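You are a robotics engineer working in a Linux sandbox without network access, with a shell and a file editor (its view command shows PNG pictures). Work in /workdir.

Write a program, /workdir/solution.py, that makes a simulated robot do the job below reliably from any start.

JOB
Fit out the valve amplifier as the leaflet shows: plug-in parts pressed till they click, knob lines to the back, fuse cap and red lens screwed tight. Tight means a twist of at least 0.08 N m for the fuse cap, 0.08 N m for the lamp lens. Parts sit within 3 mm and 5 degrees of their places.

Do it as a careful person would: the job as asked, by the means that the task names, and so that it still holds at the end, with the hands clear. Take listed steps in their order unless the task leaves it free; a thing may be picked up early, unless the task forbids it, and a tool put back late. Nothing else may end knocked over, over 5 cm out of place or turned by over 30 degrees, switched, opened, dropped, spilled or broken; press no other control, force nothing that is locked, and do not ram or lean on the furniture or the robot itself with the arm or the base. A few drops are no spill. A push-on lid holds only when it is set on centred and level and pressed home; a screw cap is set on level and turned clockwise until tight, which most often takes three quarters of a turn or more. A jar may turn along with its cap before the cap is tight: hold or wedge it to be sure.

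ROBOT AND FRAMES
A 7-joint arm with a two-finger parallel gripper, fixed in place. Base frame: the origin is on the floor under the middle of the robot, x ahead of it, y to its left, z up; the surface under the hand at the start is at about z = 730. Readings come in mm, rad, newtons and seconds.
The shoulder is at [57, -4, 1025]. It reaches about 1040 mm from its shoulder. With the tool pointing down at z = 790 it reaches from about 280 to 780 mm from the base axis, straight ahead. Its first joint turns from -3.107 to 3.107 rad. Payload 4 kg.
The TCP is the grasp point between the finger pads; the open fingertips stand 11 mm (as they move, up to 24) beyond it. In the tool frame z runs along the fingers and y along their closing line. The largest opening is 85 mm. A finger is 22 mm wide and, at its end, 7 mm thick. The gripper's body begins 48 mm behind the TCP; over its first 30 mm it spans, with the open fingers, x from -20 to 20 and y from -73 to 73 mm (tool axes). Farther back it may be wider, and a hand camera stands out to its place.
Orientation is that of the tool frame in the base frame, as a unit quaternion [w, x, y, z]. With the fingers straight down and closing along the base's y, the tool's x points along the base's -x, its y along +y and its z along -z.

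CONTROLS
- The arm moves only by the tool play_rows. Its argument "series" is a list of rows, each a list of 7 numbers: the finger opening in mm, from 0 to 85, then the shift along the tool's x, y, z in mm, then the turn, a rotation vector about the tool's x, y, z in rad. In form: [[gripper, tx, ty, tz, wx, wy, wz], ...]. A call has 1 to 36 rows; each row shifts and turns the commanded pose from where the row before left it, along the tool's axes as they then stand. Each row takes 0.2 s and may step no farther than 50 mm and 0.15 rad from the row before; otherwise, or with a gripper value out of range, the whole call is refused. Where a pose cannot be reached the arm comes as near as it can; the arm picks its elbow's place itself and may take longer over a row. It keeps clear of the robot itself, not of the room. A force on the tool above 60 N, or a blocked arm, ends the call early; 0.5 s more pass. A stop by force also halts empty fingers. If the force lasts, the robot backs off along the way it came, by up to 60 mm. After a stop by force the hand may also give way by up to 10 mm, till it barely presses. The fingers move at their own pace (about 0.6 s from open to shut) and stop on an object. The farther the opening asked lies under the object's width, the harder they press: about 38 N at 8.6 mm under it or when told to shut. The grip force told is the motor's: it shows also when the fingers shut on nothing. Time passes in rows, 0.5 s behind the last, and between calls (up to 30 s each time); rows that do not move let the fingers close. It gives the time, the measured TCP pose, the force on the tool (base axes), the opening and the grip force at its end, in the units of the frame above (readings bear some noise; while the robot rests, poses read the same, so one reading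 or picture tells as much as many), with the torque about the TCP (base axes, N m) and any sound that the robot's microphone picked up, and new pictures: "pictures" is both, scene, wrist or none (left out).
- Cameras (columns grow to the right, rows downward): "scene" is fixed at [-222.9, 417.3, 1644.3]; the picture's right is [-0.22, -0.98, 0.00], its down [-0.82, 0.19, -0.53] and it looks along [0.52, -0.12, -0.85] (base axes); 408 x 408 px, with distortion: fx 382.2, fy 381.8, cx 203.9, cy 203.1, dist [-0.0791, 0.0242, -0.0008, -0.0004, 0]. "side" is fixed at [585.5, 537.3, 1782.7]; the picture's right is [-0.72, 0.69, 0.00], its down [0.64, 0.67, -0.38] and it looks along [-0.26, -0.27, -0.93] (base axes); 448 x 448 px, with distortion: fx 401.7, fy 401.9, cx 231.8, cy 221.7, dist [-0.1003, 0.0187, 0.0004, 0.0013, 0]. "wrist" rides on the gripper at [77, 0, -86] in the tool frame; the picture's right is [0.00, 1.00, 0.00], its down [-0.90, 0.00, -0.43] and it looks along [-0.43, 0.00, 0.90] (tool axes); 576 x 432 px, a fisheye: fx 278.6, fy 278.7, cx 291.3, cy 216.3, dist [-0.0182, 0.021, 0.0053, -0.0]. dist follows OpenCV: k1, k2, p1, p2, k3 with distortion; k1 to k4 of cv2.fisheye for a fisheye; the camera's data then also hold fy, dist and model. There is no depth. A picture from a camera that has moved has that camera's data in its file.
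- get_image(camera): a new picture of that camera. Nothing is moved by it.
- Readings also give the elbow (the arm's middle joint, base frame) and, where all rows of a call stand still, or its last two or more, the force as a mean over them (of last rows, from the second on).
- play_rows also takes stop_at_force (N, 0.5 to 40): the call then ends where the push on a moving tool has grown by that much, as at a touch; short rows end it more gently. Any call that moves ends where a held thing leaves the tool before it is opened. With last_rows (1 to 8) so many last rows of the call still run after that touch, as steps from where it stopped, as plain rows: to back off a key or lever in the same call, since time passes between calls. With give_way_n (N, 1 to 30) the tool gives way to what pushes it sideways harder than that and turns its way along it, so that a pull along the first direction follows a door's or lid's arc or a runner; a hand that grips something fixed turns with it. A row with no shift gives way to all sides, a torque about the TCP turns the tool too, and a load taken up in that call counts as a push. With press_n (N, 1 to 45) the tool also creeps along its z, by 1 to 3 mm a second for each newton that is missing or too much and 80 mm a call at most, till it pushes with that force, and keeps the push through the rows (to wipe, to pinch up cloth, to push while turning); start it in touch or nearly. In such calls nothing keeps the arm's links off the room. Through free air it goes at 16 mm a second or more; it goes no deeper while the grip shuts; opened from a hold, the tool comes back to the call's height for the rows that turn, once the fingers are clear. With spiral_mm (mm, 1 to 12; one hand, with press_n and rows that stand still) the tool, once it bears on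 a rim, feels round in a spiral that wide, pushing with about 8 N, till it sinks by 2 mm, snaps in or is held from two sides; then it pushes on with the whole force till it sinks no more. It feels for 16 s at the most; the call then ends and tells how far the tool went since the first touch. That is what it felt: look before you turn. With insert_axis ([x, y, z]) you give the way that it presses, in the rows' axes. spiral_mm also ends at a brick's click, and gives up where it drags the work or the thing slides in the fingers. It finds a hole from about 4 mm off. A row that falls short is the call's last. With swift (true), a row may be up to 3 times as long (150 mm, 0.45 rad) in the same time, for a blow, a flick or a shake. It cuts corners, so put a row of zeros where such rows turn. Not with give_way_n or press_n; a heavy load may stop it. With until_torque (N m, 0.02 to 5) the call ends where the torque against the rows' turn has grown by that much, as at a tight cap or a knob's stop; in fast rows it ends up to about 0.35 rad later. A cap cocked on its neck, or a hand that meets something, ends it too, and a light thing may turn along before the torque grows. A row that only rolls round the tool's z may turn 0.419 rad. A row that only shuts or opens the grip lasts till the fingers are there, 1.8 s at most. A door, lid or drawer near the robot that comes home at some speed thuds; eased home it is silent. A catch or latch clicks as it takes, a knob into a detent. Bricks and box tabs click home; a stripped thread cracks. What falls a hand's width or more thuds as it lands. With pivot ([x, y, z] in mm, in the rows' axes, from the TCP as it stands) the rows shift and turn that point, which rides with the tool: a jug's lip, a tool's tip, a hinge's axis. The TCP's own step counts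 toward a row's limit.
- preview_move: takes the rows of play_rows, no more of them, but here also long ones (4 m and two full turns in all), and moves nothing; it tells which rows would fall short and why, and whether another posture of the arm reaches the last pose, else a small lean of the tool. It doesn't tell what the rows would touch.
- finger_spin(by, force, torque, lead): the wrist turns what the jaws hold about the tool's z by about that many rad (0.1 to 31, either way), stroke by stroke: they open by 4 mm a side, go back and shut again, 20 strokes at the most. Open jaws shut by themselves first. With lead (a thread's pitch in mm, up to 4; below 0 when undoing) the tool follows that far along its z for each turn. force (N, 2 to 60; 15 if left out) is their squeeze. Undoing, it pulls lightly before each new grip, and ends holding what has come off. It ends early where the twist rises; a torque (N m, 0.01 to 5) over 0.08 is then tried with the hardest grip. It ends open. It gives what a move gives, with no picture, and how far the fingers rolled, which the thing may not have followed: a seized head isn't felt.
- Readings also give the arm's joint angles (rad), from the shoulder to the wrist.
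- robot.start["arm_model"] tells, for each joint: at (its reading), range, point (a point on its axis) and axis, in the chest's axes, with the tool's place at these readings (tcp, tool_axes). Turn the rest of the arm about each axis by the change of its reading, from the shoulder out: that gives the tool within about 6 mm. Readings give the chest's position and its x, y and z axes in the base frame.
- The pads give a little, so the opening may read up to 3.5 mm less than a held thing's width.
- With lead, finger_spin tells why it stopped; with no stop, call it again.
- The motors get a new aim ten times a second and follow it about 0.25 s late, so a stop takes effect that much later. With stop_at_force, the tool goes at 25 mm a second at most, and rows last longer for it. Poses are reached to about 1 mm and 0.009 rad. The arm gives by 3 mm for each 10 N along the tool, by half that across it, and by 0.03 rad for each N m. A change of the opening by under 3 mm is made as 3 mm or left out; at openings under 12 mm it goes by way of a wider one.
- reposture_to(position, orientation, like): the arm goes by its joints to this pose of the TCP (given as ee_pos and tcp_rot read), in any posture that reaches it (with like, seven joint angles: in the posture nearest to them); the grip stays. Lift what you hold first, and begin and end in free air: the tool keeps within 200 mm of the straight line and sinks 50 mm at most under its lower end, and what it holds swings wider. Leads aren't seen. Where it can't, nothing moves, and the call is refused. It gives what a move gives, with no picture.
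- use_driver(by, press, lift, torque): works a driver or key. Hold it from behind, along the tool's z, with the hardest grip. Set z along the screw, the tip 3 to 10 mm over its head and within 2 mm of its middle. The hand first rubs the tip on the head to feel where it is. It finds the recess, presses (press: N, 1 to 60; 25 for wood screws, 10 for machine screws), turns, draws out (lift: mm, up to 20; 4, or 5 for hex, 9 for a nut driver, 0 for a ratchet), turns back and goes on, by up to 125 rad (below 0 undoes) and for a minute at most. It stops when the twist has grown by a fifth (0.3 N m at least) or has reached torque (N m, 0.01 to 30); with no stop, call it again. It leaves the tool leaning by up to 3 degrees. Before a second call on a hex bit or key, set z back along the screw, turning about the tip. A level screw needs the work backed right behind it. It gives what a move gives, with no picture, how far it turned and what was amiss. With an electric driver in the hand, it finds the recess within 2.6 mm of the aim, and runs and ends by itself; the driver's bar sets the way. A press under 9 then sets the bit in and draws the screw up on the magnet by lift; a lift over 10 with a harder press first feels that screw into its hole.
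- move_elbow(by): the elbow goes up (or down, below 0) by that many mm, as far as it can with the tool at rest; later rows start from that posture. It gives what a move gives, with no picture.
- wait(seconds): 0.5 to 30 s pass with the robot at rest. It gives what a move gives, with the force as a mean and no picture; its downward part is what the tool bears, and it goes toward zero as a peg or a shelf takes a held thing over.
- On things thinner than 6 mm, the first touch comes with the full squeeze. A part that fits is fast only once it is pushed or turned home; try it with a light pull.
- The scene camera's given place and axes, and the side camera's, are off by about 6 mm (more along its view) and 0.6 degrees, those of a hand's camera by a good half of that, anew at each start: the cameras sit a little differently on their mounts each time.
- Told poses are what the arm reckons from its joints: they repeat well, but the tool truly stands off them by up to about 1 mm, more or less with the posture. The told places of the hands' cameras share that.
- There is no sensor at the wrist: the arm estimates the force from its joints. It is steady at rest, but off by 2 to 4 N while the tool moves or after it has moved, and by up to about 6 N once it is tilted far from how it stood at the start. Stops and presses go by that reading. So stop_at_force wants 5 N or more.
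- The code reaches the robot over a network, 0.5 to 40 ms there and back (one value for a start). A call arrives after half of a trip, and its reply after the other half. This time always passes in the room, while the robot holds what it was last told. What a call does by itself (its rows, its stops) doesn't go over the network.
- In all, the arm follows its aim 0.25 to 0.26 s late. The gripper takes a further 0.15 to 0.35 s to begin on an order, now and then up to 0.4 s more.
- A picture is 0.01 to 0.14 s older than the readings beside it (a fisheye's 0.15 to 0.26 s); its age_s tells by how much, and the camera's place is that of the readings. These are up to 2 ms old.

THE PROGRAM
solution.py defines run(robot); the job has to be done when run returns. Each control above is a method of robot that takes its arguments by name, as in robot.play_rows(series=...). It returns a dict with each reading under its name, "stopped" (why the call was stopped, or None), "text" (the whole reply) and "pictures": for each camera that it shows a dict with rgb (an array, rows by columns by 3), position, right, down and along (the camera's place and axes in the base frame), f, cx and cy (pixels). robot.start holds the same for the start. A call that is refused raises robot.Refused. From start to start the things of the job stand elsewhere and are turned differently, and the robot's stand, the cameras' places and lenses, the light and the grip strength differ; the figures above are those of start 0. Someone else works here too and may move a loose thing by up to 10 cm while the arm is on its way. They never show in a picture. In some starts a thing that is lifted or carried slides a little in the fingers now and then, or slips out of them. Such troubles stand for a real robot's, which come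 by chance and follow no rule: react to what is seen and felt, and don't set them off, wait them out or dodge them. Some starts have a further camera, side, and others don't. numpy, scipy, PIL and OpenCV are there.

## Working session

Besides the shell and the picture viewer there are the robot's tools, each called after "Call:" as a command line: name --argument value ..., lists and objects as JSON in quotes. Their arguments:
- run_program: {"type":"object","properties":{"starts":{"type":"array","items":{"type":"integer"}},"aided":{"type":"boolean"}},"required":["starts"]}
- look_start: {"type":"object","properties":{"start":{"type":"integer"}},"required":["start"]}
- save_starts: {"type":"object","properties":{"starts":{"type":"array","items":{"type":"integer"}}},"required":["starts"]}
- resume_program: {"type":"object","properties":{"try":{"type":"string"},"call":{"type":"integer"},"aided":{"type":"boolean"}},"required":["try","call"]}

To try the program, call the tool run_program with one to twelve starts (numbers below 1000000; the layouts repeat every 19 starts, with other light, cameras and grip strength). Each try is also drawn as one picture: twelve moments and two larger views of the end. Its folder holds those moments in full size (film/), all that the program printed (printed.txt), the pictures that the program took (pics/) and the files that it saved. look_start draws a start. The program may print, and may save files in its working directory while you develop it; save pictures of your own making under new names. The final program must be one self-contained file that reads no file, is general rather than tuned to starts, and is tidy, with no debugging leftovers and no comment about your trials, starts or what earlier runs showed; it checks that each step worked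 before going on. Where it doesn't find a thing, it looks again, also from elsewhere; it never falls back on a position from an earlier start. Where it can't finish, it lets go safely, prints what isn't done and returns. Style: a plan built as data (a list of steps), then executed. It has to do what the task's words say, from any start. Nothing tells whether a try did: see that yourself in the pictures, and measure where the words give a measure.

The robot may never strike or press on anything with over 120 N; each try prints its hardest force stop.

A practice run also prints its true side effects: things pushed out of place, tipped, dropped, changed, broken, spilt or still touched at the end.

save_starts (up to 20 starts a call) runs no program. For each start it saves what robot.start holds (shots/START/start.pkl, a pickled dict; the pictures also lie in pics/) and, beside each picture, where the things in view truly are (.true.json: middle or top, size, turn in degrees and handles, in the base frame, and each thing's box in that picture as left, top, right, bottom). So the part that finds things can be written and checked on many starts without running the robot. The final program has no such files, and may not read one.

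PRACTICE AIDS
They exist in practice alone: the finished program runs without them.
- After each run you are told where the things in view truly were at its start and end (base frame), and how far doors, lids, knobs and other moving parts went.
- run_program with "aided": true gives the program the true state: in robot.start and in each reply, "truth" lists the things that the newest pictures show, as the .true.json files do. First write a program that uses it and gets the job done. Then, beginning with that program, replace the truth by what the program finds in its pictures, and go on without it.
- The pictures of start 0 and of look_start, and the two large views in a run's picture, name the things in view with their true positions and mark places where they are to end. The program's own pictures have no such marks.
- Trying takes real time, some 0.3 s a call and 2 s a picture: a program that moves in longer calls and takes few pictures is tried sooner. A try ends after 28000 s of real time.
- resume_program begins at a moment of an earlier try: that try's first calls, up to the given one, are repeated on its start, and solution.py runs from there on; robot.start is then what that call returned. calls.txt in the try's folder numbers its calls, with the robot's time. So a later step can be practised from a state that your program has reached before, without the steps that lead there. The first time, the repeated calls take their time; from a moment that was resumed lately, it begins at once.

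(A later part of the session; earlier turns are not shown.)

```bash
cd /workdir && cat src/40_find.py
```

```text
# ---------------------------------------------------------------- finding parts

MAT_COLOUR = np.array([71.0, 93.0, 77.0])
# Each material is a few blobs in (brightness, warmth, pinkness): their share, middle and spread, all in hundredths.
COLOURS = {
    'mat': ((96, 443, -4, -22, 16, 2, 2), (4, 403, 0, -20, 32, 4, 3)),
    'table': ((62, 520, 16, -7, 13, 3, 2), (26, 539, 10, -10, 11, 3, 2), (12, 546, 2, -13, 10, 4, 3)),
    'rack': ((66, 522, 24, -10, 12, 3, 2), (26, 533, 16, -9, 11, 4, 3), (8, 487, 23, -8, 16, 4, 2)),
    'chassis': ((96, 532, 6, -6, 11, 2, 2), (4, 455, 10, -6, 33, 3, 2)),
    'rack side': ((60, 502, 23, -9, 20, 3, 2), (40, 523, 20, -10, 11, 4, 3)),
    'chassis side': ((84, 471, 9, -9, 15, 3, 2), (16, 417, 8, -14, 24, 8, 4)),
    'hole': ((64, 405, 31, -14, 24, 11, 4), (36, 412, 3, -15, 14, 4, 3)),
    'blue': ((59, 448, -42, 7, 17, 6, 2), (41, 456, -22, 3, 41, 13, 5)),
    'stripe': ((100, 492, -17, 4, 24, 6, 2),),
    'red': ((57, 404, 71, 54, 24, 8, 8), (43, 428, 41, 27, 38, 12, 13)),
    'brown': ((81, 443, 25, 0, 25, 11, 6), (19, 384, 56, -5, 31, 5, 4)),
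    'black': ((44, 427, 0, -1, 32, 2, 2), (39, 371, 1, -12, 52, 4, 6), (17, 415, 19, -6, 39, 8, 3)),
    'hollow': ((59, 444, 0, -2, 55, 3, 3), (41, 346, 4, -8, 44, 5, 9)),
    'metal': ((47, 501, 1, -1, 19, 3, 2), (35, 544, -4, -1, 14, 3, 2), (18, 455, 5, -8, 29, 8, 5)),
    'brass': ((68, 439, 38, -26, 33, 15, 6), (32, 496, 23, -14, 26, 7, 4)),
    'frosted': ((82, 509, 6, -6, 16, 4, 2), (18, 468, 3, -12, 17, 2, 3)),
    'plate': ((53, 427, -1, -3, 20, 3, 3), (27, 428, 8, -4, 32, 6, 3), (20, 467, -4, -1, 30, 3, 2)),
    'getter': ((51, 451, 0, -3, 33, 5, 3), (31, 467, 14, -8, 30, 4, 3), (18, 414, -2, -14, 19, 3, 4)),
    'stem': ((100, 454, 14, -9, 32, 8, 4),),
    'mica': ((68, 462, 5, -5, 29, 6, 3), (32, 434, 0, -6, 21, 3, 3)),
    'pins': ((38, 506, 10, -6, 24, 4, 3), (34, 475, 1, -4, 43, 5, 3), (29, 450, -2, -10, 26, 3, 5)),
    'glass': ((43, 426, -2, -14, 17, 3, 4), (35, 495, 14, -8, 20, 5, 2), (22, 450, 11, -8, 28, 9, 3)),
    'dark red': ((100, 350, 55, 40, 30, 15, 15),),
}
GROUNDS = ('table', 'mat', 'rack', 'chassis', 'rack side', 'chassis side', 'hole')
PLAIN_GROUND = ((75, 0, 0, 0, 4, 1.5, 1.5), (21, -6, 0, 0, 11, 2.2, 2), (4, -35, 1, 0, 25, 3, 3))  # against its own mean
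MATERIALS = [name for name in COLOURS if name not in GROUNDS] + ['mirror', 'outside']
STENCIL_ANGLES = np.radians(np.arange(0, 180.1, 7.5))
SPOTS, EDGES = 192, 96
LEAST_SCORE, SURE_SCORE = 0.4, 0.65


@dataclass
class Stencil:
    """What a kind looks like from each of the STENCIL_ANGLES to its axis. Points are given along the axis, toward
    the camera and sideways, from the part's middle."""
    spots: np.ndarray
    materials: np.ndarray
    area: np.ndarray
    edges: np.ndarray
    tangents: np.ndarray


def draw_kind(kind, angle, pixel=0.5):
    """Draws a kind as seen from this angle to its axis: its spots, their materials, its area, its edges."""
    to_picture = np.array([[math.sin(angle), -math.cos(angle), 0], [0, 0, 1], [math.cos(angle), math.sin(angle), 0]])
    surface, material, edges = [], [], []
    for name, *line in kind.skin:
        line = np.reshape(line, (-1, 2)) - [kind.length / 2, 0]
        for a, b in zip(line, line[1:]):
            h, r = np.linspace(a, b, 2 + int(np.linalg.norm(b - a) / (0.7 * pixel))).T[:, :, None]
            t = np.linspace(0, math.pi, 2 + int(max(a[1], b[1]) * math.pi / (0.7 * pixel)))
            surface.append(np.stack([h + 0 * t, r * np.cos(t), r * np.sin(t)], axis=-1).reshape(-1, 3))
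            dh, dr = unit(b - a)
            grazing = np.abs(dh * np.cos(t) * math.sin(angle) - dr * math.cos(angle)) + 0 * h < 0.6
            material.append(np.where(grazing & (name == 'metal'), MATERIALS.index('mirror'), MATERIALS.index(name)).ravel())
            slope = (b[1] - a[1]) * math.cos(angle) / ((b[0] - a[0]) * math.sin(angle) + 1e-9)
            if abs(slope) < 1 and a[0] != b[0]:
                ends = [np.array([h, r * slope, r * math.sqrt(1 - slope ** 2)]) for h, r in (a, b)]
                count = 1 + int(abs(b[0] - a[0]) * math.sin(angle) / 1.5)
                edges += [[*(ends[0] + (ends[1] - ends[0]) * (i + 0.5) / count), *unit(ends[1] - ends[0])] for i in range(count)]
        for h, r in line[line[:, 1] > 0]:
            for t in (np.arange(int(2 * r)) + 0.5) * math.pi / int(2 * r):
                tangent = np.array([0, -math.sin(t), math.cos(t)])
                if np.linalg.norm((to_picture @ tangent)[:2]) > 0.4:
                    edges.append([h, r * math.cos(t), r * math.sin(t), *tangent])
    surface, material, edges = np.vstack(surface), np.concatenate(material), np.array(edges)
    flat = surface @ to_picture.T
    offset, outside = int((kind.length / 2 + 28) / pixel), MATERIALS.index('outside')

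    def cell(p):
        return np.rint(p[:, 0] / pixel).astype(int) + offset, np.abs(np.rint(p[:, 1] / pixel)).astype(int)

    depth = flat[:, 2] - 1000 * (material == MATERIALS.index('glass'))
    order = np.argsort(depth)
    shown = np.full((2 * offset, 60), -1)
    shown[cell(flat[order])] = order
    label = np.where(shown >= 0, material[shown], outside)
    away = cv2.distanceTransform((shown < 0).astype(np.uint8), cv2.DIST_L2, 5) * pixel
    rows, columns = np.nonzero((away == 0) | ((away > 1.2) & (away < 3)))
    order = np.lexsort((columns * (-1) ** (rows // 6), rows // 6, label[rows, columns]))
    pick = order[((np.arange(SPOTS) + 0.5) / SPOTS * len(order)).astype(int)]
    rows, columns = rows[pick], columns[pick]
    _, nearest = cKDTree(flat[::7, :2]).query(np.column_stack([rows - offset, columns]) * pixel)
    spot_depth = np.where(shown[rows, columns] >= 0, flat[shown[rows, columns], 2], flat[::7][nearest, 2])
    spots = np.column_stack([(rows - offset) * pixel, columns * pixel * (-1) ** np.arange(SPOTS), spot_depth]) @ to_picture

    at, normal = edges[:, :3] @ to_picture.T, unit((edges[:, 3:] @ to_picture.T)[:, 1::-1] * [1, -1])
    sides = [cell(at[:, :2] + normal * step) for step in (0.8, -0.8)]
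    behind = np.minimum(*[np.where(shown[side] >= 0, depth[shown[side]], -1000) for side in sides])
    edges = edges[(label[sides[0]] != label[sides[1]]) & (behind < at[:, 2] + 2.5)]
    edges = edges[np.linspace(0, len(edges) - 1, EDGES // 2).astype(int)]
    edges = np.vstack([edges, edges * [1, 1, -1, 1, 1, -1]])
    return spots, label[rows, columns], 2 * (shown >= 0).sum() * pixel ** 2, edges[:, :3], edges[:, 3:]


@functools.lru_cache(maxsize=None)
def stencil(kind):
    columns = [np.array(column) for column in zip(*(draw_kind(kind, angle) for angle in STENCIL_ANGLES))]
    return Stencil(*(column if column.dtype.kind == 'i' else column.astype(np.float32) for column in columns))


def surfaces_seen(view):
    """For each pixel: how far away the fixed kit is, and which of the GROUNDS shows there (-1 for anything else)."""
    height, width = view.free.shape
    rays = view.rays(grid(np.arange(0.5, width, 2), np.arange(0.5, height, 2), 0)[..., :2])
    reach, which = first_surface(view.eye, view.eye + rays)
    reach = np.minimum(reach, 2000)
    hit = view.eye + rays * reach[..., None]
    ground = np.where((which < 4) & (hit[..., 0] < OTHER_THINGS[0][0]), which, -1)
    side = hit[..., 2] < BLOCK_HI[np.clip(which, 0, 3), 2] - 0.01
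    ground = np.where(side & (ground >= 0), np.array([-1, 1, 4, 5])[np.clip(which, 0, 3)], ground)
    for x, y, radius in RACK_HOLES:
        ground[(which == 2) & (np.hypot(hit[..., 0] - x, hit[..., 1] - y) < radius)] = 6
    for s in SOCKETS:
        for z in (CHASSIS_TOP, (CHASSIS_TOP + s.rim) / 2, s.rim):
            toward = np.array([s.x, s.y, z]) - view.eye
            ground[rays @ toward > math.sqrt(max(toward @ toward - (s.outer + 4) ** 2, 0))] = -1
    reach = cv2.dilate(reach.astype(np.float32), np.ones((3, 3)))
    return [cv2.resize(image.astype(np.float32), (width, height), interpolation=cv2.INTER_NEAREST) for image in (reach, ground)]


def blob_density(features, blobs):
    total = 0
    for share, *shape in blobs:
        t = 1 / (1 + sum(((f - m) / s) ** 2 for f, m, s in zip(features, shape, shape[3:])) / 10)
        total = total + 1e4 * share / math.prod(shape[3:]) * (t * t * t) ** 2
    return total


def local_mean(images, weight):
    """The images' weighted means over some 40 pixels around each pixel."""
    def spread(image):
        small = cv2.resize(image, None, fx=1 / 8, fy=1 / 8, interpolation=cv2.INTER_AREA)
        return cv2.GaussianBlur(small, (0, 0), 2.2) + 0.002 * small.mean()
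    total = spread(weight) + 1e-12
    return np.stack([cv2.resize(spread(image * weight) / total, weight.shape[::-1]) for image in images])


class Evidence:
    """For each pixel of a view: how much likelier each material is there than the bare kit, and its edges."""

    def __init__(self, view):
        self.view = view
        depth, ground = surfaces_seen(view)
        self.depth = depth * (view.free > 0)
        self.colour = np.log(cv2.GaussianBlur(view.rgb, (0, 0), 0.6) * self.balance(view, ground) + 6)
        r, g, b = np.moveaxis(100 * self.colour, -1, 0)
        self.features = features = np.stack([(r + g + b) / 3, (r - b) / 2, (r + b) / 2 - g])
        density = {name: blob_density(features, blobs) for name, blobs in COLOURS.items()}
        anything = sum(density.values()) / len(density)
        for i, name in enumerate(GROUNDS[:4]):
            here = (ground == i) * view.free
            if here.sum() > 500:
                for _ in range(2):
                    share = density[name] / (density[name] + 3 * anything + 100)
                    density[name] = blob_density(features - local_mean(features, here * share), PLAIN_GROUND)
        shows = [cv2.dilate((ground == i).astype(np.uint8), np.ones((4, 4), np.uint8)) for i in range(-1, len(GROUNDS))]
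        room = (depth > 1000) * view.free
        unknown = np.where(room, 0.6 * anything + 0.3 * blob_density(features - local_mean(features, room), PLAIN_GROUND), 1.5 * anything)
        bare = np.maximum.reduce([unknown * shows[0]] + [density[name] * mask for name, mask in zip(GROUNDS, shows[1:])])
        density['mirror'] = 0.6 * bare + 0.7 * density['metal'] + 0.2 * density['glass']
        for name in ('glass', 'stem', 'pins', 'mica'):
            density[name] = density[name] + 0.25 * bare
        bare = bare + anything * np.where(sum(shows) > 1, 0.8, 0.15).astype(np.float32) + 3
        odds = [np.log((density[name] + 3) / bare).clip(-3, 4) / 3 for name in MATERIALS[:-1]]
        self.foreground = np.maximum.reduce(odds) * view.free
        self.odds = np.stack(odds + [0.25 - 0.7 * np.maximum(self.foreground, 0)]).astype(np.float32)
        dx, dy = (cv2.Sobel(self.colour, cv2.CV_32F, *order, scale=1 / 8) for order in ((1, 0), (0, 1)))
        self.tensor = np.dstack([(dx * dx).mean(axis=2), (dx * dy).mean(axis=2), (dy * dy).mean(axis=2)])

    @staticmethod
    def balance(view, ground):
        """Gains that give the mat, or else the chassis or table, its usual colour."""
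        for block, usual in ((1, MAT_COLOUR), (3, [207, 209, 183]), (0, [213, 200, 157])):
            pixels = view.rgb[(ground == block) & (view.free > 0)]
            if len(pixels) > 3000:
                return (usual / np.median(pixels[::5], axis=0)).astype(np.float32)
        return np.ones(3, np.float32)

    def explain(self, part):
        """Takes away the evidence that this part accounts for."""
        mask = np.zeros(self.depth.shape, np.uint8)
        cv2.fillConvexPoly(mask, cv2.convexHull(np.rint(self.view.project(part.balls()[:, :3])).astype(np.int32)), 1)
        mask = cv2.dilate(mask, np.ones((3, 3), np.uint8)) > 0
        self.odds[:-1, mask] = np.minimum(self.odds[:-1, mask], 0)
        self.odds[-1, mask] = self.foreground[mask] = 0
        self.tensor[mask] *= 0.05

    def worth(self, points):
        """How well this view shows these places."""
        distance = np.linalg.norm(points - self.view.eye, axis=-1)
        return (sample(self.depth, self.view.project(points)) > distance - 3) * (200 / distance) ** 3

    def rate(self, kind, middles, axes, stride=1, sharp=True, like=None):
        """For many poses of a kind: how well each fits the picture, what share of it shows, and its area. If a
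        pose is given that they are all like, they share its stencil."""
        view, shape = self.view, stencil(kind)
        toward = view.eye - middles
        distance = np.linalg.norm(toward, axis=1, keepdims=True)
        cosine = np.clip((axes * toward).sum(axis=1) / distance[:, 0], -1, 1)
        front = unit(toward / distance - axes * cosine[:, None] + 1e-6)
        frames = (np.stack([axes, front, np.cross(axes, front)], axis=1) @ view.pose.R).astype(np.float32)
        centre = (-toward @ view.pose.R)[:, None].astype(np.float32)
        angle = np.arccos(cosine) if like is None else np.full(len(axes), angle_between(like.axis, view.eye - like.middle))
        index = np.rint(angle / STENCIL_ANGLES[1]).astype(int)

        def seen(points):
            own = points[index] @ frames + centre
            pixels = view.project_own(own)
            column = np.clip(pixels[..., 0] + 0.5, 0, self.depth.shape[1] - 1).astype(np.int32)
            row = np.clip(pixels[..., 1] + 0.5, 0, self.depth.shape[0] - 1).astype(np.int32)
            inside = (row > 0) & (row < self.depth.shape[0] - 1) & (column > 0) & (column < self.depth.shape[1] - 1)
            return pixels, row, column, inside & (self.depth[row, column] > np.sqrt((own * own).sum(axis=-1)) - 4)

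        _, row, column, shown = seen(shape.spots[:, ::stride])
        fit = (self.odds[shape.materials[index, ::stride], row, column] * shown).mean(axis=1)
        if sharp:
            pixels, _, _, edge_shown = seen(shape.edges)
            x, y = np.moveaxis(unit(seen(shape.edges + shape.tangents)[0] - pixels), -1, 0)
            xx, xy, yy = np.moveaxis(sample(self.tensor, pixels), -1, 0)
            strength = np.sqrt(np.maximum((xx - yy) * (y * y - x * x) - 4 * xy * x * y, 0))
            fit = fit + ((strength / (strength + 0.08) - 0.15) * edge_shown).mean(axis=1)
        return fit, shown.mean(axis=1), shape.area[index]


def best_views(evidences, point, count):
    """The views that show this place best, each with its weight."""
    worth = np.array([e.worth(point[None])[0] for e in evidences])
    order = [i for i in np.argsort(-worth)[:count] if worth[i] > 0.2 * worth.max()]
    return [(evidences[i], math.sqrt(worth[i])) for i in order]


def rate(chosen, kind, middles, axes, **options):
    """The fit of many poses over the chosen views, and the area that each accounts for."""
    total, shown, area = 0, 0, 0
    for evidence, weight in chosen:
        fit, share, size = evidence.rate(kind, middles, axes, **options)
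        total, shown, area = total + weight * size * fit, shown + weight * size * np.maximum(share, 0.6), area + weight * size * share
    return total / shown, area / sum(weight for _, weight in chosen)


@functools.lru_cache(maxsize=None)
def floor_map():
    places = grid(np.arange(-700.0, 700), np.arange(-300.0, 400), 0)
    height = np.maximum(cv2.erode(floor_height(places), np.ones((3, 3))), TABLE_TOP * (places[..., 1] > BLOCK_LO[0, 1] - 3))
    behind = (np.abs(places[..., 0]) < LEAFLET_HALF - 2) & (places[..., 1] > LEAFLET_FOOT[1] + 2)
    height[behind] = LEAFLET_FOOT[2] - (places[behind, 1] - LEAFLET_FOOT[1] - 2) * LEAFLET_NORMAL[1] / LEAFLET_NORMAL[2]
    for x, y, radius in RACK_HOLES:
        height[np.hypot(places[..., 0] - x, places[..., 1] - y) < radius + 1.5] = MAT_TOP
    return height


def hover(kind, middles, axes):
    """How far poses of a kind are above the surfaces that would bear them (below 0: sunk into them)."""
    points = Part(kind, np.zeros(3), UP).balls()[::2, :3]
    side = unit(np.cross(axes, UP) + [1e-6, 0, 0])
    points = points @ np.stack([np.cross(side, axes), side, axes], axis=1) + middles[:, None]
    column, row = (np.clip(points[..., i] + low + 0.5, 0, size - 1).astype(int) for i, low, size in ((0, 700, 1400), (1, 300, 700)))
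    return (points[..., 2] - floor_map()[row, column]).min(axis=1)


def refine(part, chosen, spread, rounds, freedom=(1, 1, 1, 1, 1), borne=True, count=48):
    """Moves the part to where it fits the views best. Its freedom is in x, y, z, tilt and azimuth. A part that is
    borne has to touch the ground."""
    random = np.random.default_rng(1)
    start, lever = part, max(part.kind.length / 2.5, 8)
    basis, mask = np.array(across(part.axis)), np.array(freedom, float)
    mean, root = np.zeros(5), np.diag(mask * spread)

    def score(values):
        middles, axes = start.middle + values[:, :3], unit(start.axis + values[:, 3:] @ basis / lever)
        fit, _ = rate(chosen, part.kind, middles, axes, like=part)
        if borne:
            fit = fit - 0.4 * np.tanh(np.maximum(np.abs(hover(part.kind, middles, axes)) - 1, 0) / 8)
        return fit, middles, axes

    for _ in range(rounds):
        noise = random.standard_normal((count // 2, 5))
        values = mean + np.vstack([noise, -noise]) @ root.T
        elite = values[np.argsort(-score(values)[0])[:count // 5]]
        scatter = (elite - mean).T @ (elite - mean) / len(elite)
        root = np.linalg.cholesky(0.6 * scatter + 0.3 * root @ root.T + 1e-9 * np.eye(5)) * mask[:, None]
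        mean = elite.mean(axis=0)
        (fit,), (middle,), (axis,) = score(mean[None])
        part = replace(part, middle=middle, axis=axis, score=float(fit))
    return part


def rack_places(kind):
    """The poses in which this kind stands in the holes of the rack that are made for it."""
    sunk = min(RACK_TOP - MAT_TOP, kind.drums[0][1])
    return [Part(kind, np.array([x, y, RACK_TOP - sunk + kind.length / 2]), UP)
            for x, y, radius in RACK_HOLES if 0.3 < radius - kind.drums[0][2] < 1.2 and (kind is FUSE or len(kind.drums) > 2)]


def at_rest(part):
    """The nearest pose in which the part lies flat or stands, if there is one close by."""
    kind, standing = part.kind, abs(part.axis[2]) > 0.7
    axis = UP * np.sign(part.axis[2]) if standing else heading(math.atan2(part.axis[1], part.axis[0]), math.radians(kind.rest[0]))
    height = kind.length / 2 if standing else kind.rest[1]
    middle = part.middle * [1, 1, 0] + UP * (height + min(BLOCK_HI[:4, 2], key=lambda z: abs(z + height - part.middle[2])))
    if angle_between(axis, part.axis) < 0.45 and abs(middle[2] - part.middle[2]) < 7:
        return replace(part, middle=middle, axis=axis)
    return None


def knob_line(part, chosen):
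    """The azimuth of the white line on top of an upright part, and how much brighter it is than the rest."""
    angles = np.radians(np.arange(0, 360, 2))
    spokes = part.at(part.kind.length) + np.array([heading(a) for a in angles])[:, None] * np.arange(4, 8.6, 0.5)[:, None]
    chosen = [(e, weight) for e, weight in chosen if e.worth(spokes).min() > 0]
    if not chosen:
        return 0.0, 0.0
    profile = sum(weight * sample(e.colour, e.view.project(spokes)).mean(axis=(1, 2)) for e, weight in chosen)
    profile = (profile - np.median(profile)) / sum(weight for _, weight in chosen)
    bright = np.maximum(profile - 0.5 * profile.max(), 0) * (np.cos(angles - angles[profile.argmax()]) > 0.7)
    return math.atan2(bright @ np.sin(angles), bright @ np.cos(angles)), float(profile.max())


def line_direction(view, top, guess, reach):
    """The exact azimuth of the line on a knob's level top, whose middle is known to within reach, and how well
    the line stands out."""
    grey = np.log(view.rgb.mean(axis=2) + 25)
    face = grid(np.arange(2.0 - reach, 8.1 + reach, 0.25), np.arange(-2.5 - reach, 2.6 + reach, 0.25), 0)

    def trace(azimuth):
        patch = sample(grey, view.project(top + face @ about_z(azimuth).T))
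        ridge = np.minimum(patch[6:-6] - patch[12:], patch[6:-6] - patch[:-12])
        bars = np.lib.stride_tricks.sliding_window_view(ridge, 25, axis=1)
        strength = (bars.mean(axis=2) - 0.5 * bars.std(axis=2))[4:-4]
        row, column = np.unravel_index(strength.argmax(), strength.shape)
        return strength.max(), patch[row + 4:row + 17, column:column + 25]

    azimuth = max(guess + np.radians(np.arange(-24, 25, 4)), key=lambda a: trace(a)[0])
    for _ in range(3):
        bar = trace(azimuth)[1]
        weight = np.maximum(bar - (0.7 * np.maximum(bar[0], bar[-1]) + 0.3 * bar.max(axis=0)), 0) + 1e-6
        azimuth += np.polyfit(np.arange(25), np.arange(13) @ weight / weight.sum(axis=0), 1)[0]
    return azimuth, trace(azimuth)[0]


def settle(part, evidences):
    """The part's exact pose: in the rack or resting flat if the views allow that, else leaning."""
    chosen = best_views(evidences, part.middle, 5)
    if not chosen:
        return replace(part, score=0.0)
    free = refine(part, chosen, 1.5, 8)
    options = [(free, 0.0)]
    flat = at_rest(free)
    if flat:
        alike = angle_between(flat.axis, free.axis) < 0.09 and abs(flat.middle[2] - free.middle[2]) < 3.5
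        bonus = 0.03 if flat.axis[2] < -0.9 else 0.08
        options[0] = (free, -0.2 * alike)
        options.append((refine(flat, chosen, 0.8, 5, (1, 1, 0, 0, abs(flat.axis[2]) < 0.9), count=30), bonus))
    for racked in rack_places(part.kind):
        if np.linalg.norm(racked.middle - part.middle) < 10:
            options.append((refine(racked, chosen, 0.4, 4, (1, 1, 0, 0, 0), count=30), 0.4 if part.kind is FUSE else 0.2))
    best, bonus = max(options, key=lambda option: option[0].score + option[1])
    if best.kind in (KNOB, FUSE_CAP) and best.axis[2] > 0.9:
        line, contrast = knob_line(best, chosen)
        lined = np.clip((contrast - 0.35) / 0.15, -1, 1)
        bonus += 0.2 * lined if best.kind is KNOB else -0.2 * max(lined, 0)
        best = replace(best, line=line if best.kind is KNOB and best.axis[2] > 0.9999 else None)
    return replace(best, score=best.score + bonus)


def ends_agree(part, chosen):
    """From -1 to 1: whether the end faces of a shield or fuse cap look as they should. The cap's open end and the
    shield's lid show a dark middle, and the lid mirrors the coloured ground."""
    a, b = across(part.axis)
    ring, total = np.array([a * math.cos(t) + b * math.sin(t) for t in np.arange(24) * math.pi / 12]), 0.0
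    for (evidence, _), side in itertools.product(chosen if part.kind in (SHIELD, FUSE_CAP) else (), (1, -1)):
        face, view = part.at(part.kind.length * (side > 0)), evidence.view
        if side * part.axis @ unit(view.eye - face) > 0.2 and evidence.worth(face + 8 * ring).min() > 0:
            inner, outer = (np.median([sample(f, view.project(face + ring[:, None] * np.array(radii)[:, None])).mean(axis=1)
                                       for f in evidence.features], axis=1) for radii in ((4, 5, 6), (8.5, 9.3, 10.1)))
            marked = max((outer[0] - inner[0]) / 45, math.hypot(*outer[1:]) / 12 * (part.kind is SHIELD))
            total += side * np.clip(marked - 1, -1, 1) * (1 if part.kind is SHIELD else -1)
    return float(np.clip(total, -1, 1))


def right_way_round(part, evidences):
    """The part, or the same with its ends swapped if that fits better."""
    chosen = best_views(evidences, part.middle, 5)
    swapped = settle(replace(part, axis=-part.axis, line=None), evidences)
    return max((part, swapped), key=lambda option: option.score + 0.1 * ends_agree(option, chosen))


def resting_poses(kind, places):
    """The ways in which a part can rest with its middle over these places: middles [place, way] and axes [way]."""
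    tilt, height = math.radians(kind.rest[0]), kind.rest[1]
    count = 24 if kind.length > 60 else 16
    axes = [heading(2 * math.pi * i / count, tilt) for i in range(count)] + [UP, -UP]
    heights = [height] * count + [kind.length / 2] * 2
    for tilt in (math.radians(35), math.radians(120)):
        axes += [heading(i * math.pi / 6, tilt) for i in range(12)]
        heights += [kind.length / 2 * abs(math.cos(tilt)) * 0.6 + height * 0.6] * 12
    middles = places[:, None] * [1, 1, 0] + UP * (np.maximum(floor_height(places), TABLE_TOP)[:, None] + np.array(heights))[..., None]
    return middles, np.array(axes)


def candidates(kind, evidences, places):
    """Rough poses near the places in which a part of this kind may be."""
    if kind.length > 60:
        places = places[np.rint(places[:, :2].sum(axis=1) / 4) % 2 == 0]
    worth = np.array([e.worth(places) for e in evidences])
    worth = np.sqrt(worth * (worth >= np.sort(worth, axis=0)[-min(2, len(evidences))]))
    middles, axes = resting_poses(kind, places)
    fit = np.zeros((len(places), len(axes)))
    for evidence, weight in zip(evidences, worth):
        use = np.flatnonzero(weight)
        if len(use):
            value = evidence.rate(kind, middles[use].reshape(-1, 3), np.tile(axes, (len(use), 1)), stride=5, sharp=False)[0]
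            fit[use] += value.reshape(len(use), -1) * (weight[use] / worth[:, use].sum(axis=0))[:, None]
    fit[:, -24:] -= 0.06
    found = []
    while len(found) < 80 and fit.size and fit.max() > 0.05:
        i, j = np.unravel_index(fit.argmax(), fit.shape)
        found.append(Part(kind, middles[i, j], axes[j], fit[i, j]))
        near = np.linalg.norm(places - places[i], axis=1) < max(12, kind.length * 0.3)
        fit[np.ix_(near, axes @ axes[j] > 0.5)] = 0
        fit[near] -= 0.05
    return found


def overlaps(a, b):
    """Whether two parts would reach well into each other."""
    def core(part):
        radius = min(max(r for _, _, r in part.kind.drums), part.kind.length / 2, 15)
        return np.array([part.at(h) for h in np.linspace(radius, part.kind.length - radius, 7)]), radius
    (p, r), (q, s) = core(a), core(b)
    return np.linalg.norm(p[:, None] - q, axis=-1).min() < 0.7 * (r + s)


def find_parts(evidences, wanted, area, known=()):
    """Looks for parts within the area (x from, to, y from, to), at most as many of each kind as are wanted.
    The known parts are those that are not looked for."""
    for evidence in evidences:
        for part in known:
            evidence.explain(part)
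    places = grid(np.arange(area[0], area[1], 4.0), np.arange(area[2], area[3], 4.0), 0).reshape(-1, 3)
    places[:, 2] = np.maximum(floor_height(places), TABLE_TOP) + 9
    behind_leaflet = (np.abs(places[:, 0]) < LEAFLET_HALF + 15) & (places[:, 1] > LEAFLET_FOOT[1] + 25)
    places = places[(places[:, 2] < CHASSIS_TOP + 20) & (places[:, 1] > BLOCK_LO[0, 1] - 8) & ~behind_leaflet]
    marks = [cv2.dilate(cv2.blur(e.foreground, (3, 3)), np.ones((5, 5), np.uint8)) for e in evidences]

    def marked(points, least):
        worth = np.array([e.worth(points) for e in evidences]) ** 2
        strength = np.array([sample(mark, e.view.project(points)) for e, mark in zip(evidences, marks)])
        return (worth * strength).sum(axis=0) > least * worth.sum(axis=0)

    places = places[marked(places, 0.45) | (marked(places + 54 * UP, 0.7) & marked(places + 40 * UP, 0.3))]
    wanted, found, queue, order = dict(wanted), [], [], itertools.count()

    def enter(part, stage, hope):
        """Queues a pose by how much of the pictures it may yet account for."""
        chosen = best_views(evidences, part.middle, 5)
        if chosen:
            (fit,), (size,) = rate(chosen, part.kind, part.middle[None], part.axis[None])
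            score = part.score if stage == 2 else fit + hope
            if score > LEAST_SCORE:
                heapq.heappush(queue, (-(score - 0.3) * size ** 0.7, next(order), stage, len(found), part, hope))

    for kind in [kind for kind, count in wanted.items() if count]:
        for part in candidates(kind, evidences, places) if len(places) else ():
            enter(part, 0, 0.4)
        for part in rack_places(kind):
            if area[0] < part.middle[0] < area[1] and area[2] < part.middle[1] < area[3]:
                enter(part, 1, 0.5)
    while queue:
        _, _, stage, seen, part, hope = heapq.heappop(queue)
        if not wanted[part.kind] or any(overlaps(part, other) for other in (*found, *known)):
            continue
        if any(np.linalg.norm(other.middle - part.middle) < 90 for other in found[seen:]):
            enter(part, min(stage, 1), hope)
        elif stage == 0:
            enter(refine(part, best_views(evidences, part.middle, 3), 2.5, 5, count=36), 1, 0.3)
        elif stage == 1:
            enter(settle(part, evidences), 2, hope)
        else:
            part = right_way_round(part, evidences)
            found.append(part)
            wanted[part.kind] -= 1
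            for evidence in evidences:
                evidence.explain(part)
    return found
```

```bash
cd /workdir && cat src/30_camera.py src/35_look.py; cat dev/lib.py dev/summ.py dev/final.py; ls runs | tail -3; ls runs/$(ls runs | tail -1)
```

```text
# ---------------------------------------------------------------- cameras

class View:
    """One picture and its camera, placed in the kit's frame."""

    def __init__(self, picture, kit, mount_error=None, gap=None):
        self.picture, self.gap = picture, gap
        self.rgb = np.asarray(picture['rgb'], np.float32)
        self.focal = np.array([picture['f'], picture.get('fy', picture['f'])], np.float32)
        self.middle = np.array([picture['cx'], picture['cy']], np.float32)
        self.k = [float(k) for k in picture.get('dist', ())] + [0.0] * 4
        self.fisheye = picture.get('model') == 'fisheye'
        u, _, vt = np.linalg.svd(np.column_stack([picture['right'], picture['down'], picture['along']]))
        self.told = Pose(np.array(picture['position'], float), u @ vt)
        self.place(kit, mount_error)

    def place(self, kit, mount_error=None):
        self.mount_error = mount_error or Pose(np.zeros(3), np.eye(3))
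        self.pose = kit.inverse() @ self.told @ self.mount_error
        self.eye = self.pose.p

    def _lens(self, t):
        t2 = t * t
        return 1 + t2 * (self.k[0] + t2 * (self.k[1] + t2 * (self.k[2] + t2 * self.k[3])))

    def project(self, points):
        return self.project_own((np.asarray(points, float) - self.eye) @ self.pose.R)

    def project_own(self, q):
        """The pixels of points that are given in the camera's own axes."""
        if self.fisheye:
            r = np.hypot(q[..., 0], q[..., 1]) + 1e-9
            t = np.minimum(np.arctan2(r, q[..., 2]), 1.5)
            return q[..., :2] * (t * self._lens(t) / r)[..., None] * self.focal + self.middle
        m = q[..., :2] / np.maximum(q[..., 2:], 1e-6)
        r2 = np.minimum((m * m).sum(axis=-1, keepdims=True), 1.0)
        return m * (1 + r2 * (self.k[0] + r2 * self.k[1])) * self.focal + self.middle

    def rays(self, pixels):
        """The directions in which a fisheye sees these pixels."""
        m = (np.asarray(pixels, float) - self.middle) / self.focal
        d = np.linalg.norm(m, axis=-1) + 1e-9
        t = d
        for _ in range(5):
            t = d / self._lens(t)
        return np.concatenate([m * (np.sin(t) / d)[..., None], np.cos(t)[..., None]], axis=-1) @ self.pose.R.T

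    def free(self):
        """1 at the pixels that show the room, 0 at those outside the lens or hidden by the hand."""
        mask = np.zeros(self.rgb.shape[:2], np.uint8)
        cv2.circle(mask, np.rint(self.middle).astype(int).tolist(), int(1.04 * self.focal[0]) if self.fisheye else 9999, 1, -1)
        if self.gap is not None:
            to_camera = (CAMERA_MOUNT @ self.mount_error).inverse()
            corners = np.vstack([np.eye(3), -np.eye(3)])
            for piece in hand_pieces(round(self.gap))[:12]:
                skin = piece[:, None, :3] + corners * (0.8 * piece[:, None, 3:] + 1.2)
                hull = cv2.convexHull(self.project_own(to_camera.apply(skin.reshape(-1, 3))).astype(np.int32))
                cv2.fillConvexPoly(mask, hull, 0)
        return mask.astype(np.float32)


def sample(image, pixels):
    """The image's values at pixels of any array shape; 0 outside of it."""
    flat = np.asarray(pixels, np.float32).reshape(-1, 2)
    padded = np.zeros((math.ceil(max(len(flat), 1) / 1024) * 1024, 2), np.float32)
    padded[:len(flat)] = flat
    values = cv2.remap(image, padded.reshape(-1, 1024, 2), None, cv2.INTER_LINEAR)
    return values.reshape(len(padded), -1)[:len(flat)].reshape(np.shape(pixels)[:-1] + image.shape[2:])


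def grid(xs, ys, z):
    x, y = np.meshgrid(xs, ys)
    return np.stack([x, y, np.full(x.shape, float(z))], axis=-1)


def kit_pose(x, y, yaw, z=0.0):
    return Pose(np.array([x, y, z], float), turn(UP * yaw))


def locate_kit(pictures):
    """Finds the kit by the shape of its green mat. Returns its pose in the base frame and how well it fits."""
    views = [View(picture, kit_pose(0, 0, 0)) for picture in pictures]
    greens = []
    for view in views:
        r, g, b = np.moveaxis(cv2.GaussianBlur(view.rgb, (0, 0), 1), -1, 0)
        green = np.clip(((g - np.maximum(r, b)) / (g + 10) - 0.03) / 0.08, 0, 1)
        greens.append((2 * green - 1) * view.free)

    def expected(view, kit, points):
        _, which = first_surface(kit.inverse().apply(view.eye), points)
        return np.where(which == 1, 1.0, -1.0) * (np.abs(points[..., 0]) < 450) * (np.abs(points[..., 1] - 66) < 330)

    def fit(values, points, labels):
        kit = kit_pose(values[0], values[1], values[2] / 400)
        return sum((sample(green, view.project(kit.apply(points))) * label).mean()
                   for view, green, label in zip(views, greens, labels)) / len(views)

    span, reach = np.arange(-1700.0, 1701, 10), np.arange(-600.0, 601, 10)
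    plans = [sample(green, view.project(grid(span, span, MAT_TOP))) for view, green in zip(views, greens)]
    blurred = cv2.blur(np.maximum(sum(plans), 0), (61, 61))
    row, column = np.unravel_index(blurred.argmax(), blurred.shape)
    trials = []
    for yaw in np.radians(np.arange(0, 360, 5)):
        kit = kit_pose(span[column], span[row], yaw)
        points = grid(reach, reach, MAT_TOP) @ kit.R
        score = sum(cv2.matchTemplate(plan, (expected(view, kit, points) + 0.3 * (np.abs(expected(view, kit, points)))).astype(np.float32), cv2.TM_CCORR)
                    for view, plan in zip(views, plans))
        _, top, _, (x, y) = cv2.minMaxLoc(score)
        trials.append((top, span[x] + 600, span[y] + 600, yaw * 400))
    values = np.array(max(trials)[1:])
    points = grid(np.arange(-447, 450, 6), np.arange(-261, 396, 6), MAT_TOP)
    for size in (15, 5):
        kit = kit_pose(values[0], values[1], values[2] / 400)
        labels = [expected(view, kit, points) for view in views]
        result = minimize(lambda v: -fit(v, points, labels), values, method='Nelder-Mead',
                          options={'initial_simplex': np.vstack([values, values + size * np.eye(3)]), 'xatol': 0.3})
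        values = result.x
    return kit_pose(values[0], values[1], values[2] / 400), -result.fun


def ring_points(socket, radius, count=32):
    a = np.arange(count) * 2 * math.pi / count
    outward = np.column_stack([np.cos(a), np.sin(a), np.zeros(count)])
    return [socket.x, socket.y, socket.rim] + radius * outward, outward


def match_rings(view, reach):
    """The shift and turn of the chassis, within reach, that lays the white sockets best on the picture."""
    points, signs = [], []
    for s in WHITE_SOCKETS:
        for radius, sign in ((s.inner - 2.5, -1), ((s.inner + s.outer) / 2, 2), (s.outer + 2.5, -1)):
            points.append(ring_points(s, radius, 16)[0])
            signs += [sign] * 16
    points, blue = np.vstack(points), np.log(cv2.GaussianBlur(view.rgb[..., 2], (0, 0), 0.8) + 20)
    shifts = grid(*[np.arange(-reach, reach + 0.1, max(1.0, reach / 45))] * 2, 0).reshape(-1, 3)
    best = []
    for yaw in np.radians(np.linspace(-1, 1, 11) * min(4, reach / 8)):
        pixels = view.project(points @ turn(UP * yaw).T + shifts[:, None])
        seen = sample(view.free, pixels).reshape(len(shifts), -1, 48).min(axis=2)
        score = ((sample(blue, pixels) * signs).reshape(len(shifts), -1, 48).mean(axis=2).clip(-0.1, 0.25) * seen).sum(axis=1)
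        best.append((score.max(), *shifts[score.argmax(), :2], yaw))
    return kit_pose(*max(best)[1:]), max(best)[0]


def ring_edges(view, guess, reach):
    """The edges of the white sockets near where `guess` moves them: model points, their pixels, and the edges'
    normals in the picture, scaled to give mm."""
    rings = [(*ring_points(s, radius), np.full(32, sign)) for s in WHITE_SOCKETS for radius, sign in ((s.inner, 1), (s.outer, -1))]
    points, outward, sign = (np.concatenate(column) for column in zip(*rings))
    offsets = np.linspace(-reach - 1, reach + 1, 25)
    pixels = view.project(guess.apply(points[:, None] + outward[:, None] * offsets[:, None]))
    profile = cv2.GaussianBlur(sample(view.rgb[..., 2], pixels), (7, 1), 1.3)
    slope = np.gradient(profile, offsets, axis=1) * sign[:, None] / (profile.mean(axis=1, keepdims=True) + 20)
    rows, k = np.arange(len(points)), slope[:, 3:-3].argmax(axis=1) + 3
    before, peak, after = slope[rows, k - 1], slope[rows, k], slope[rows, k + 1]
    fraction = np.clip(0.5 * (before - after) / (before - 2 * peak + after - 1e-9), -1, 1)
    step = pixels[rows, k + 1] - pixels[rows, k]
    tangent = unit(view.project(guess.apply(points + np.cross(UP, outward))) - view.project(guess.apply(points)))
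    normal = tangent[:, ::-1] * [1, -1] * (np.linalg.norm(points - view.eye, axis=1) / view.focal[0])[:, None]
    good = (peak > 0.06) & (peak >= np.maximum(before, after)) & (sample(view.free, pixels).min(axis=1) > 0.99)
    return points[good], (pixels[rows, k] + fraction[:, None] * step)[good], normal[good]


def calibrate(views, kit):
    """From several views of the white sockets: the kit's pose, the error of the hand camera's mount, and the
    share of the sockets' edges that agree with both."""
    def unpack(v):
        return kit @ kit_pose(v[0], v[1], v[2] / 200, v[3]), Pose(v[4:7], turn(v[7:] / 200))

    def misfit(v, edges):
        for view in views:
            view.place(*unpack(v))
        return np.concatenate([((view.project(p) - pixels) * normal).sum(axis=1) for view, (p, pixels, normal) in zip(views, edges)])

    def residuals(v, edges, scale):
        r = misfit(v, edges) / scale
        return np.concatenate([np.sign(r) * np.sqrt(np.log1p(r * r)) / 5, v / [20, 20, 20, 0.3, 3, 3, 3, 1.2, 1.2, 1.2]])

    for view in views:
        view.place(kit)
    edges = [ring_edges(view, match_rings(view, 12)[0], 1.8) for view in views]
    values = np.zeros(10)
    for scale in (4.0, 0.8, 0.35, 0.3):
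        values = least_squares(residuals, values, args=(edges, scale), max_nfev=15).x
        agree = (np.abs(misfit(values, edges)) < 0.5).sum() / (len(views) * len(WHITE_SOCKETS) * 64)
        if scale < 1:
            edges = [ring_edges(view, kit_pose(0, 0, 0), 1.0) for view in views]
    return *unpack(values), agree


# ---------------------------------------------------------------- looking

def looking_at(target, distance, azimuth, tilt, roll, lift=0.2):
    """The tool pose that sees the target from this distance and direction, `lift` rad above the picture's middle,
    with the picture's top toward the azimuth `roll`."""
    sight = -heading(azimuth, tilt)
    top = unit(heading(roll) - sight * (sight @ heading(roll)))
    along, down = sight * math.cos(lift) - top * math.sin(lift), -top * math.cos(lift) - sight * math.sin(lift)
    return Pose(target - distance * sight, np.column_stack([np.cross(down, along), down, along])) @ CAMERA_MOUNT.inverse()


class Eyes:
    """Takes pictures with the hand's camera."""

    def __init__(self, arm):
        self.arm = arm
        self.mount_error = None

    def snap(self):
        picture = self.arm.robot.get_image(camera='wrist')['pictures']['wrist']
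        return View(picture, self.arm.kit, self.mount_error, self.arm.gap)

    def look(self, target, distance, obstacles, slant=(0.0, 0.0), roll=0.0, lift=0.2):
        """A view of the target from about this distance, or the nearest one that the arm can take. The slant is the
        horizontal part of the direction from the target to the camera; the roll counts from the arm's outward line."""
        arm = self.arm
        arm.make_room(obstacles, opening=WIDEST)
        target = np.asarray(target, float)
        outward = math.atan2(*(target - arm.shoulder)[1::-1])
        slants = [np.asarray(slant) + size * heading(outward + a)[:2]
                  for size in (0, 0.15, 0.3, 0.45, 0.6, 0.8) for a in (np.arange(8) * math.pi / 4 if size else [0])]
        options = sorted(((np.linalg.norm(s - slant) + (farther - 1) * 1.5 + abs(rolled) * 0.15, *s, farther, rolled)
                          for s in slants if np.linalg.norm(s) < 0.9
                          for farther in (1, 1.15, 1.3, 1.5) for rolled in (0, 0.6, -0.6, 1.2, -1.2)))
        hand, tried = hand_balls(round(arm.gap), coarse=True), 0
        for _, sx, sy, farther, rolled in options:
            pose = looking_at(target, distance * farther, math.atan2(sy, sx), math.asin(math.hypot(sx, sy)), outward + roll + rolled, lift)
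            posture, cost = arm.posture([pose], arm.joints)
            if cost < 2 and obstacles.clearance(placed(hand, pose)) > 15:
                try:
                    arm.travel(pose, posture, obstacles)
                    return self.snap()
                except Trouble:
                    tried += 1
                    if tried > 3:
                        break
        raise Trouble('that place cannot be looked at')

import glob,sys,pickle,time,os
for f in sorted(glob.glob('/workdir/src/*.py')): exec(compile(open(f).read(),f,'exec'))
np.set_printoptions(precision=2,suppress=True,linewidth=200)
sys.path.insert(0,'/workdir/dev')
def load(f): return pickle.load(open(f,'rb'))
def survey(s):
    d=load(f'/workdir/data/s{s}.pkl'); kit=Pose(*d['kit']); m=Pose(*d['mount'])
    vs=[View(p,kit,m,85) for p in d['pics']]
    T=[dict(t,k=kit.inverse().apply(t['centre'])) for t in d['truth']]
    return vs,T,kit
def mosaic(vs,u0=-560,u1=560,v0=-240,v1=250,s=1.0,z=750):
    P=grid(np.arange(u0,u1,s),np.arange(v1,v0,-s),z); best=np.zeros(P.shape[:2]); out=np.zeros(P.shape,np.float32)
    for v in vs:
        px=v.project(P); w=sample(v.free,px)*(v.eye[2]-z)/np.linalg.norm(P-v.eye,axis=-1)**1.2
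        m=w>best; out[m]=sample(v.rgb,px)[m]; best[m]=w[m]
    return np.ascontiguousarray(out[:,:,::-1].clip(0,255).astype(np.uint8))
STARTS=[0,1,2,3,4,5,6,7,8,9,13,14,16,17]
ALL={CAPACITOR:2,RECTIFIER:1,POWER_VALVE:2,SMALL_VALVE:3,SHIELD:3,LAMP:1,FUSE:1,LENS:1,FUSE_CAP:1,KNOB:5}
KIND={k.name:k for k in ALL}; KIND['smoothing capacitor']=CAPACITOR
def overlay(view,parts,sc=1.0,box=None):
    im=np.ascontiguousarray(view.rgb[:,:,::-1].clip(0,255).astype(np.uint8)); o=np.zeros(2)
    if box is not None:
        c=view.project(box[0]); n=int(box[1]*view.focal[0]/np.linalg.norm(box[0]-view.eye)); im=cv2.getRectSubPix(im,(n,n),tuple(c.tolist())); o=c-(n-1)/2; sc=box[2]/n
    im=cv2.resize(im,None,fx=sc,fy=sc,interpolation=cv2.INTER_CUBIC)
    if box is not None: im=cv2.resize(im,(box[2],box[2]))
    for p in parts:
        d=unit(view.eye-p.middle); c=p.axis@d; f=unit(d-p.axis*c+1e-6); F=np.stack([p.axis,f,np.cross(p.axis,f)])
        e=stencil(p.kind).edges[int(round(np.arccos(np.clip(c,-1,1))/STENCIL_ANGLES[1]))]@F+p.middle
        for q in (view.project(e)-o+.5)*sc-.5:
            x,y=int(round(q[0])),int(round(q[1]))
            if 0<=x<im.shape[1] and 0<=y<im.shape[0]: im[y:y+2,x:x+2]=(255,0,255)
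        q=(view.project(p.at(p.kind.length))-o+.5)*sc-.5; cv2.circle(im,(int(q[0]),int(q[1])),2,(0,255,255),-1)
    return im
def sheet(ims,cols,f='v/a.png'):
    ims=list(ims)
    while len(ims)%cols: ims.append(ims[0]*0)
    cv2.imwrite('/workdir/'+f,np.vstack([np.hstack(ims[i:i+cols]) for i in range(0,len(ims),cols)]))
def tiltof(p): return np.degrees(np.arccos(np.clip(p.axis[2],-1,1)))
def records(run):
    out=[]
    with open(f'/workdir/runs/{run}/pics.pkl','rb') as f:
        while True:
            try: out.append(pickle.load(f))
            except EOFError: return out
def view_of(r):
    p=dict(r['pic']); p['rgb']=cv2.imdecode(p['rgb'],1)
    return View(p,Pose(*r['kit']),r['mount'] and Pose(*r['mount']),r['gap'])
def held_of(r): return Part(KIND[r['held'][0]],r['held'][1],r['held'][2]).moved(Pose(*r['pose']))
import sys,glob,re
for d in sorted(glob.glob('/workdir/runs/%s_start*'%sys.argv[1]),key=lambda d:int(d.split('start')[1])):
    if sys.argv[2:] and d.split('start')[1] not in sys.argv[2:]: continue
    if not glob.glob(d+'/log.txt'): continue
    L=open(d+'/log.txt').read().split('\n'); seat='';out=[]
    for l in L:
        if l.startswith('=='): seat=l[3:l.index(' real')].replace('control ','').replace('valve ','').replace(' valve','')
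        elif 'TROUBLE' in l: out.append('%s: %s'%(seat,l.split(' ',5)[5][:75]))
        elif any(k in l for k in ('FREE','PRESS_TOP False','SCREW False','NOTE')): out.append('%s: %s'%(seat,l.strip()[:60]))
        elif l.startswith('  HOLD'):
            m=re.search(r'\[(.*?)\] tilt (\S+) / (\S+)',l); v=[float(x) for x in m[1].replace(","," ").split()]
            if 3.5<max(map(abs,v))<25 or (max(map(abs,v))<25 and abs(float(m[2])-float(m[3]))>4): out.append('%s: HOLD %s t%s/%s'%(seat,v,m[2],m[3]))
        elif l.startswith('  SEATED') and 'array' in l:
            m=re.search(r'\[(.*?)\]\), (\S+), (\S+)\)',l); v=[float(x) for x in m[1].replace(","," ").split()]
            if 2.5<max(map(abs,v))<25 or (max(map(abs,v))<25 and float(m[2])>3): out.append('%s: SEATED %s t%s'%(seat,v,m[2]))
        elif 'heard' in l and l.startswith('    ') and 'TEXT' not in l and re.search('thud|pop|crack|crash|clink|break',l): out.append('%s: %s'%(seat,l[l.index('heard'):][:40]))
        elif l.startswith('END'): out.append(l)
    print(d.split('/')[-1],'|',' | '.join(out))
"""Last known truth of each seat in aided runs."""
exec(open('/workdir/dev/lib.py').read())
for d in sorted(glob.glob('/workdir/runs/%s_start*'%sys.argv[1]),key=lambda d:int(d.split('start')[1])):
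    if not os.path.exists(d+'/pics.pkl'): continue
    R=records(d.split('/')[-1]); last={}; hist=collections.defaultdict(list)
    for r in R:
        kit=Pose(*r['kit']); ky=math.degrees(math.atan2(kit.R[1,0],kit.R[0,0]))
        for t in r['truth'] or []:
            k=kit.inverse().apply(t['centre'])
            for s in SEATS:
                if t['name'].endswith(s.kind.name) and np.linalg.norm(k-s.part.middle)<8:
                    last[s.name]=(k-s.part.middle,t['tilt'],t['yaw']-ky); hist[s.name].append(t['tilt'])
    print(d.split('/')[-1],len(last),' | '.join('%s %s t%s%s (max %s)'%(n,e.round(1),t,' y%.0f'%y if 'knob' in n else '',max(hist[n])) for n,(e,t,y) in last.items() if t>1 or max(hist[n])>2 or np.abs(e).max()>1.7 or ('knob' in n and abs(y)>2)))
028_start2002
028_start2003
028_start2008
calls.txt
film
film.png
log.txt
pics
pics.pkl
printed.txt
solution.py
```

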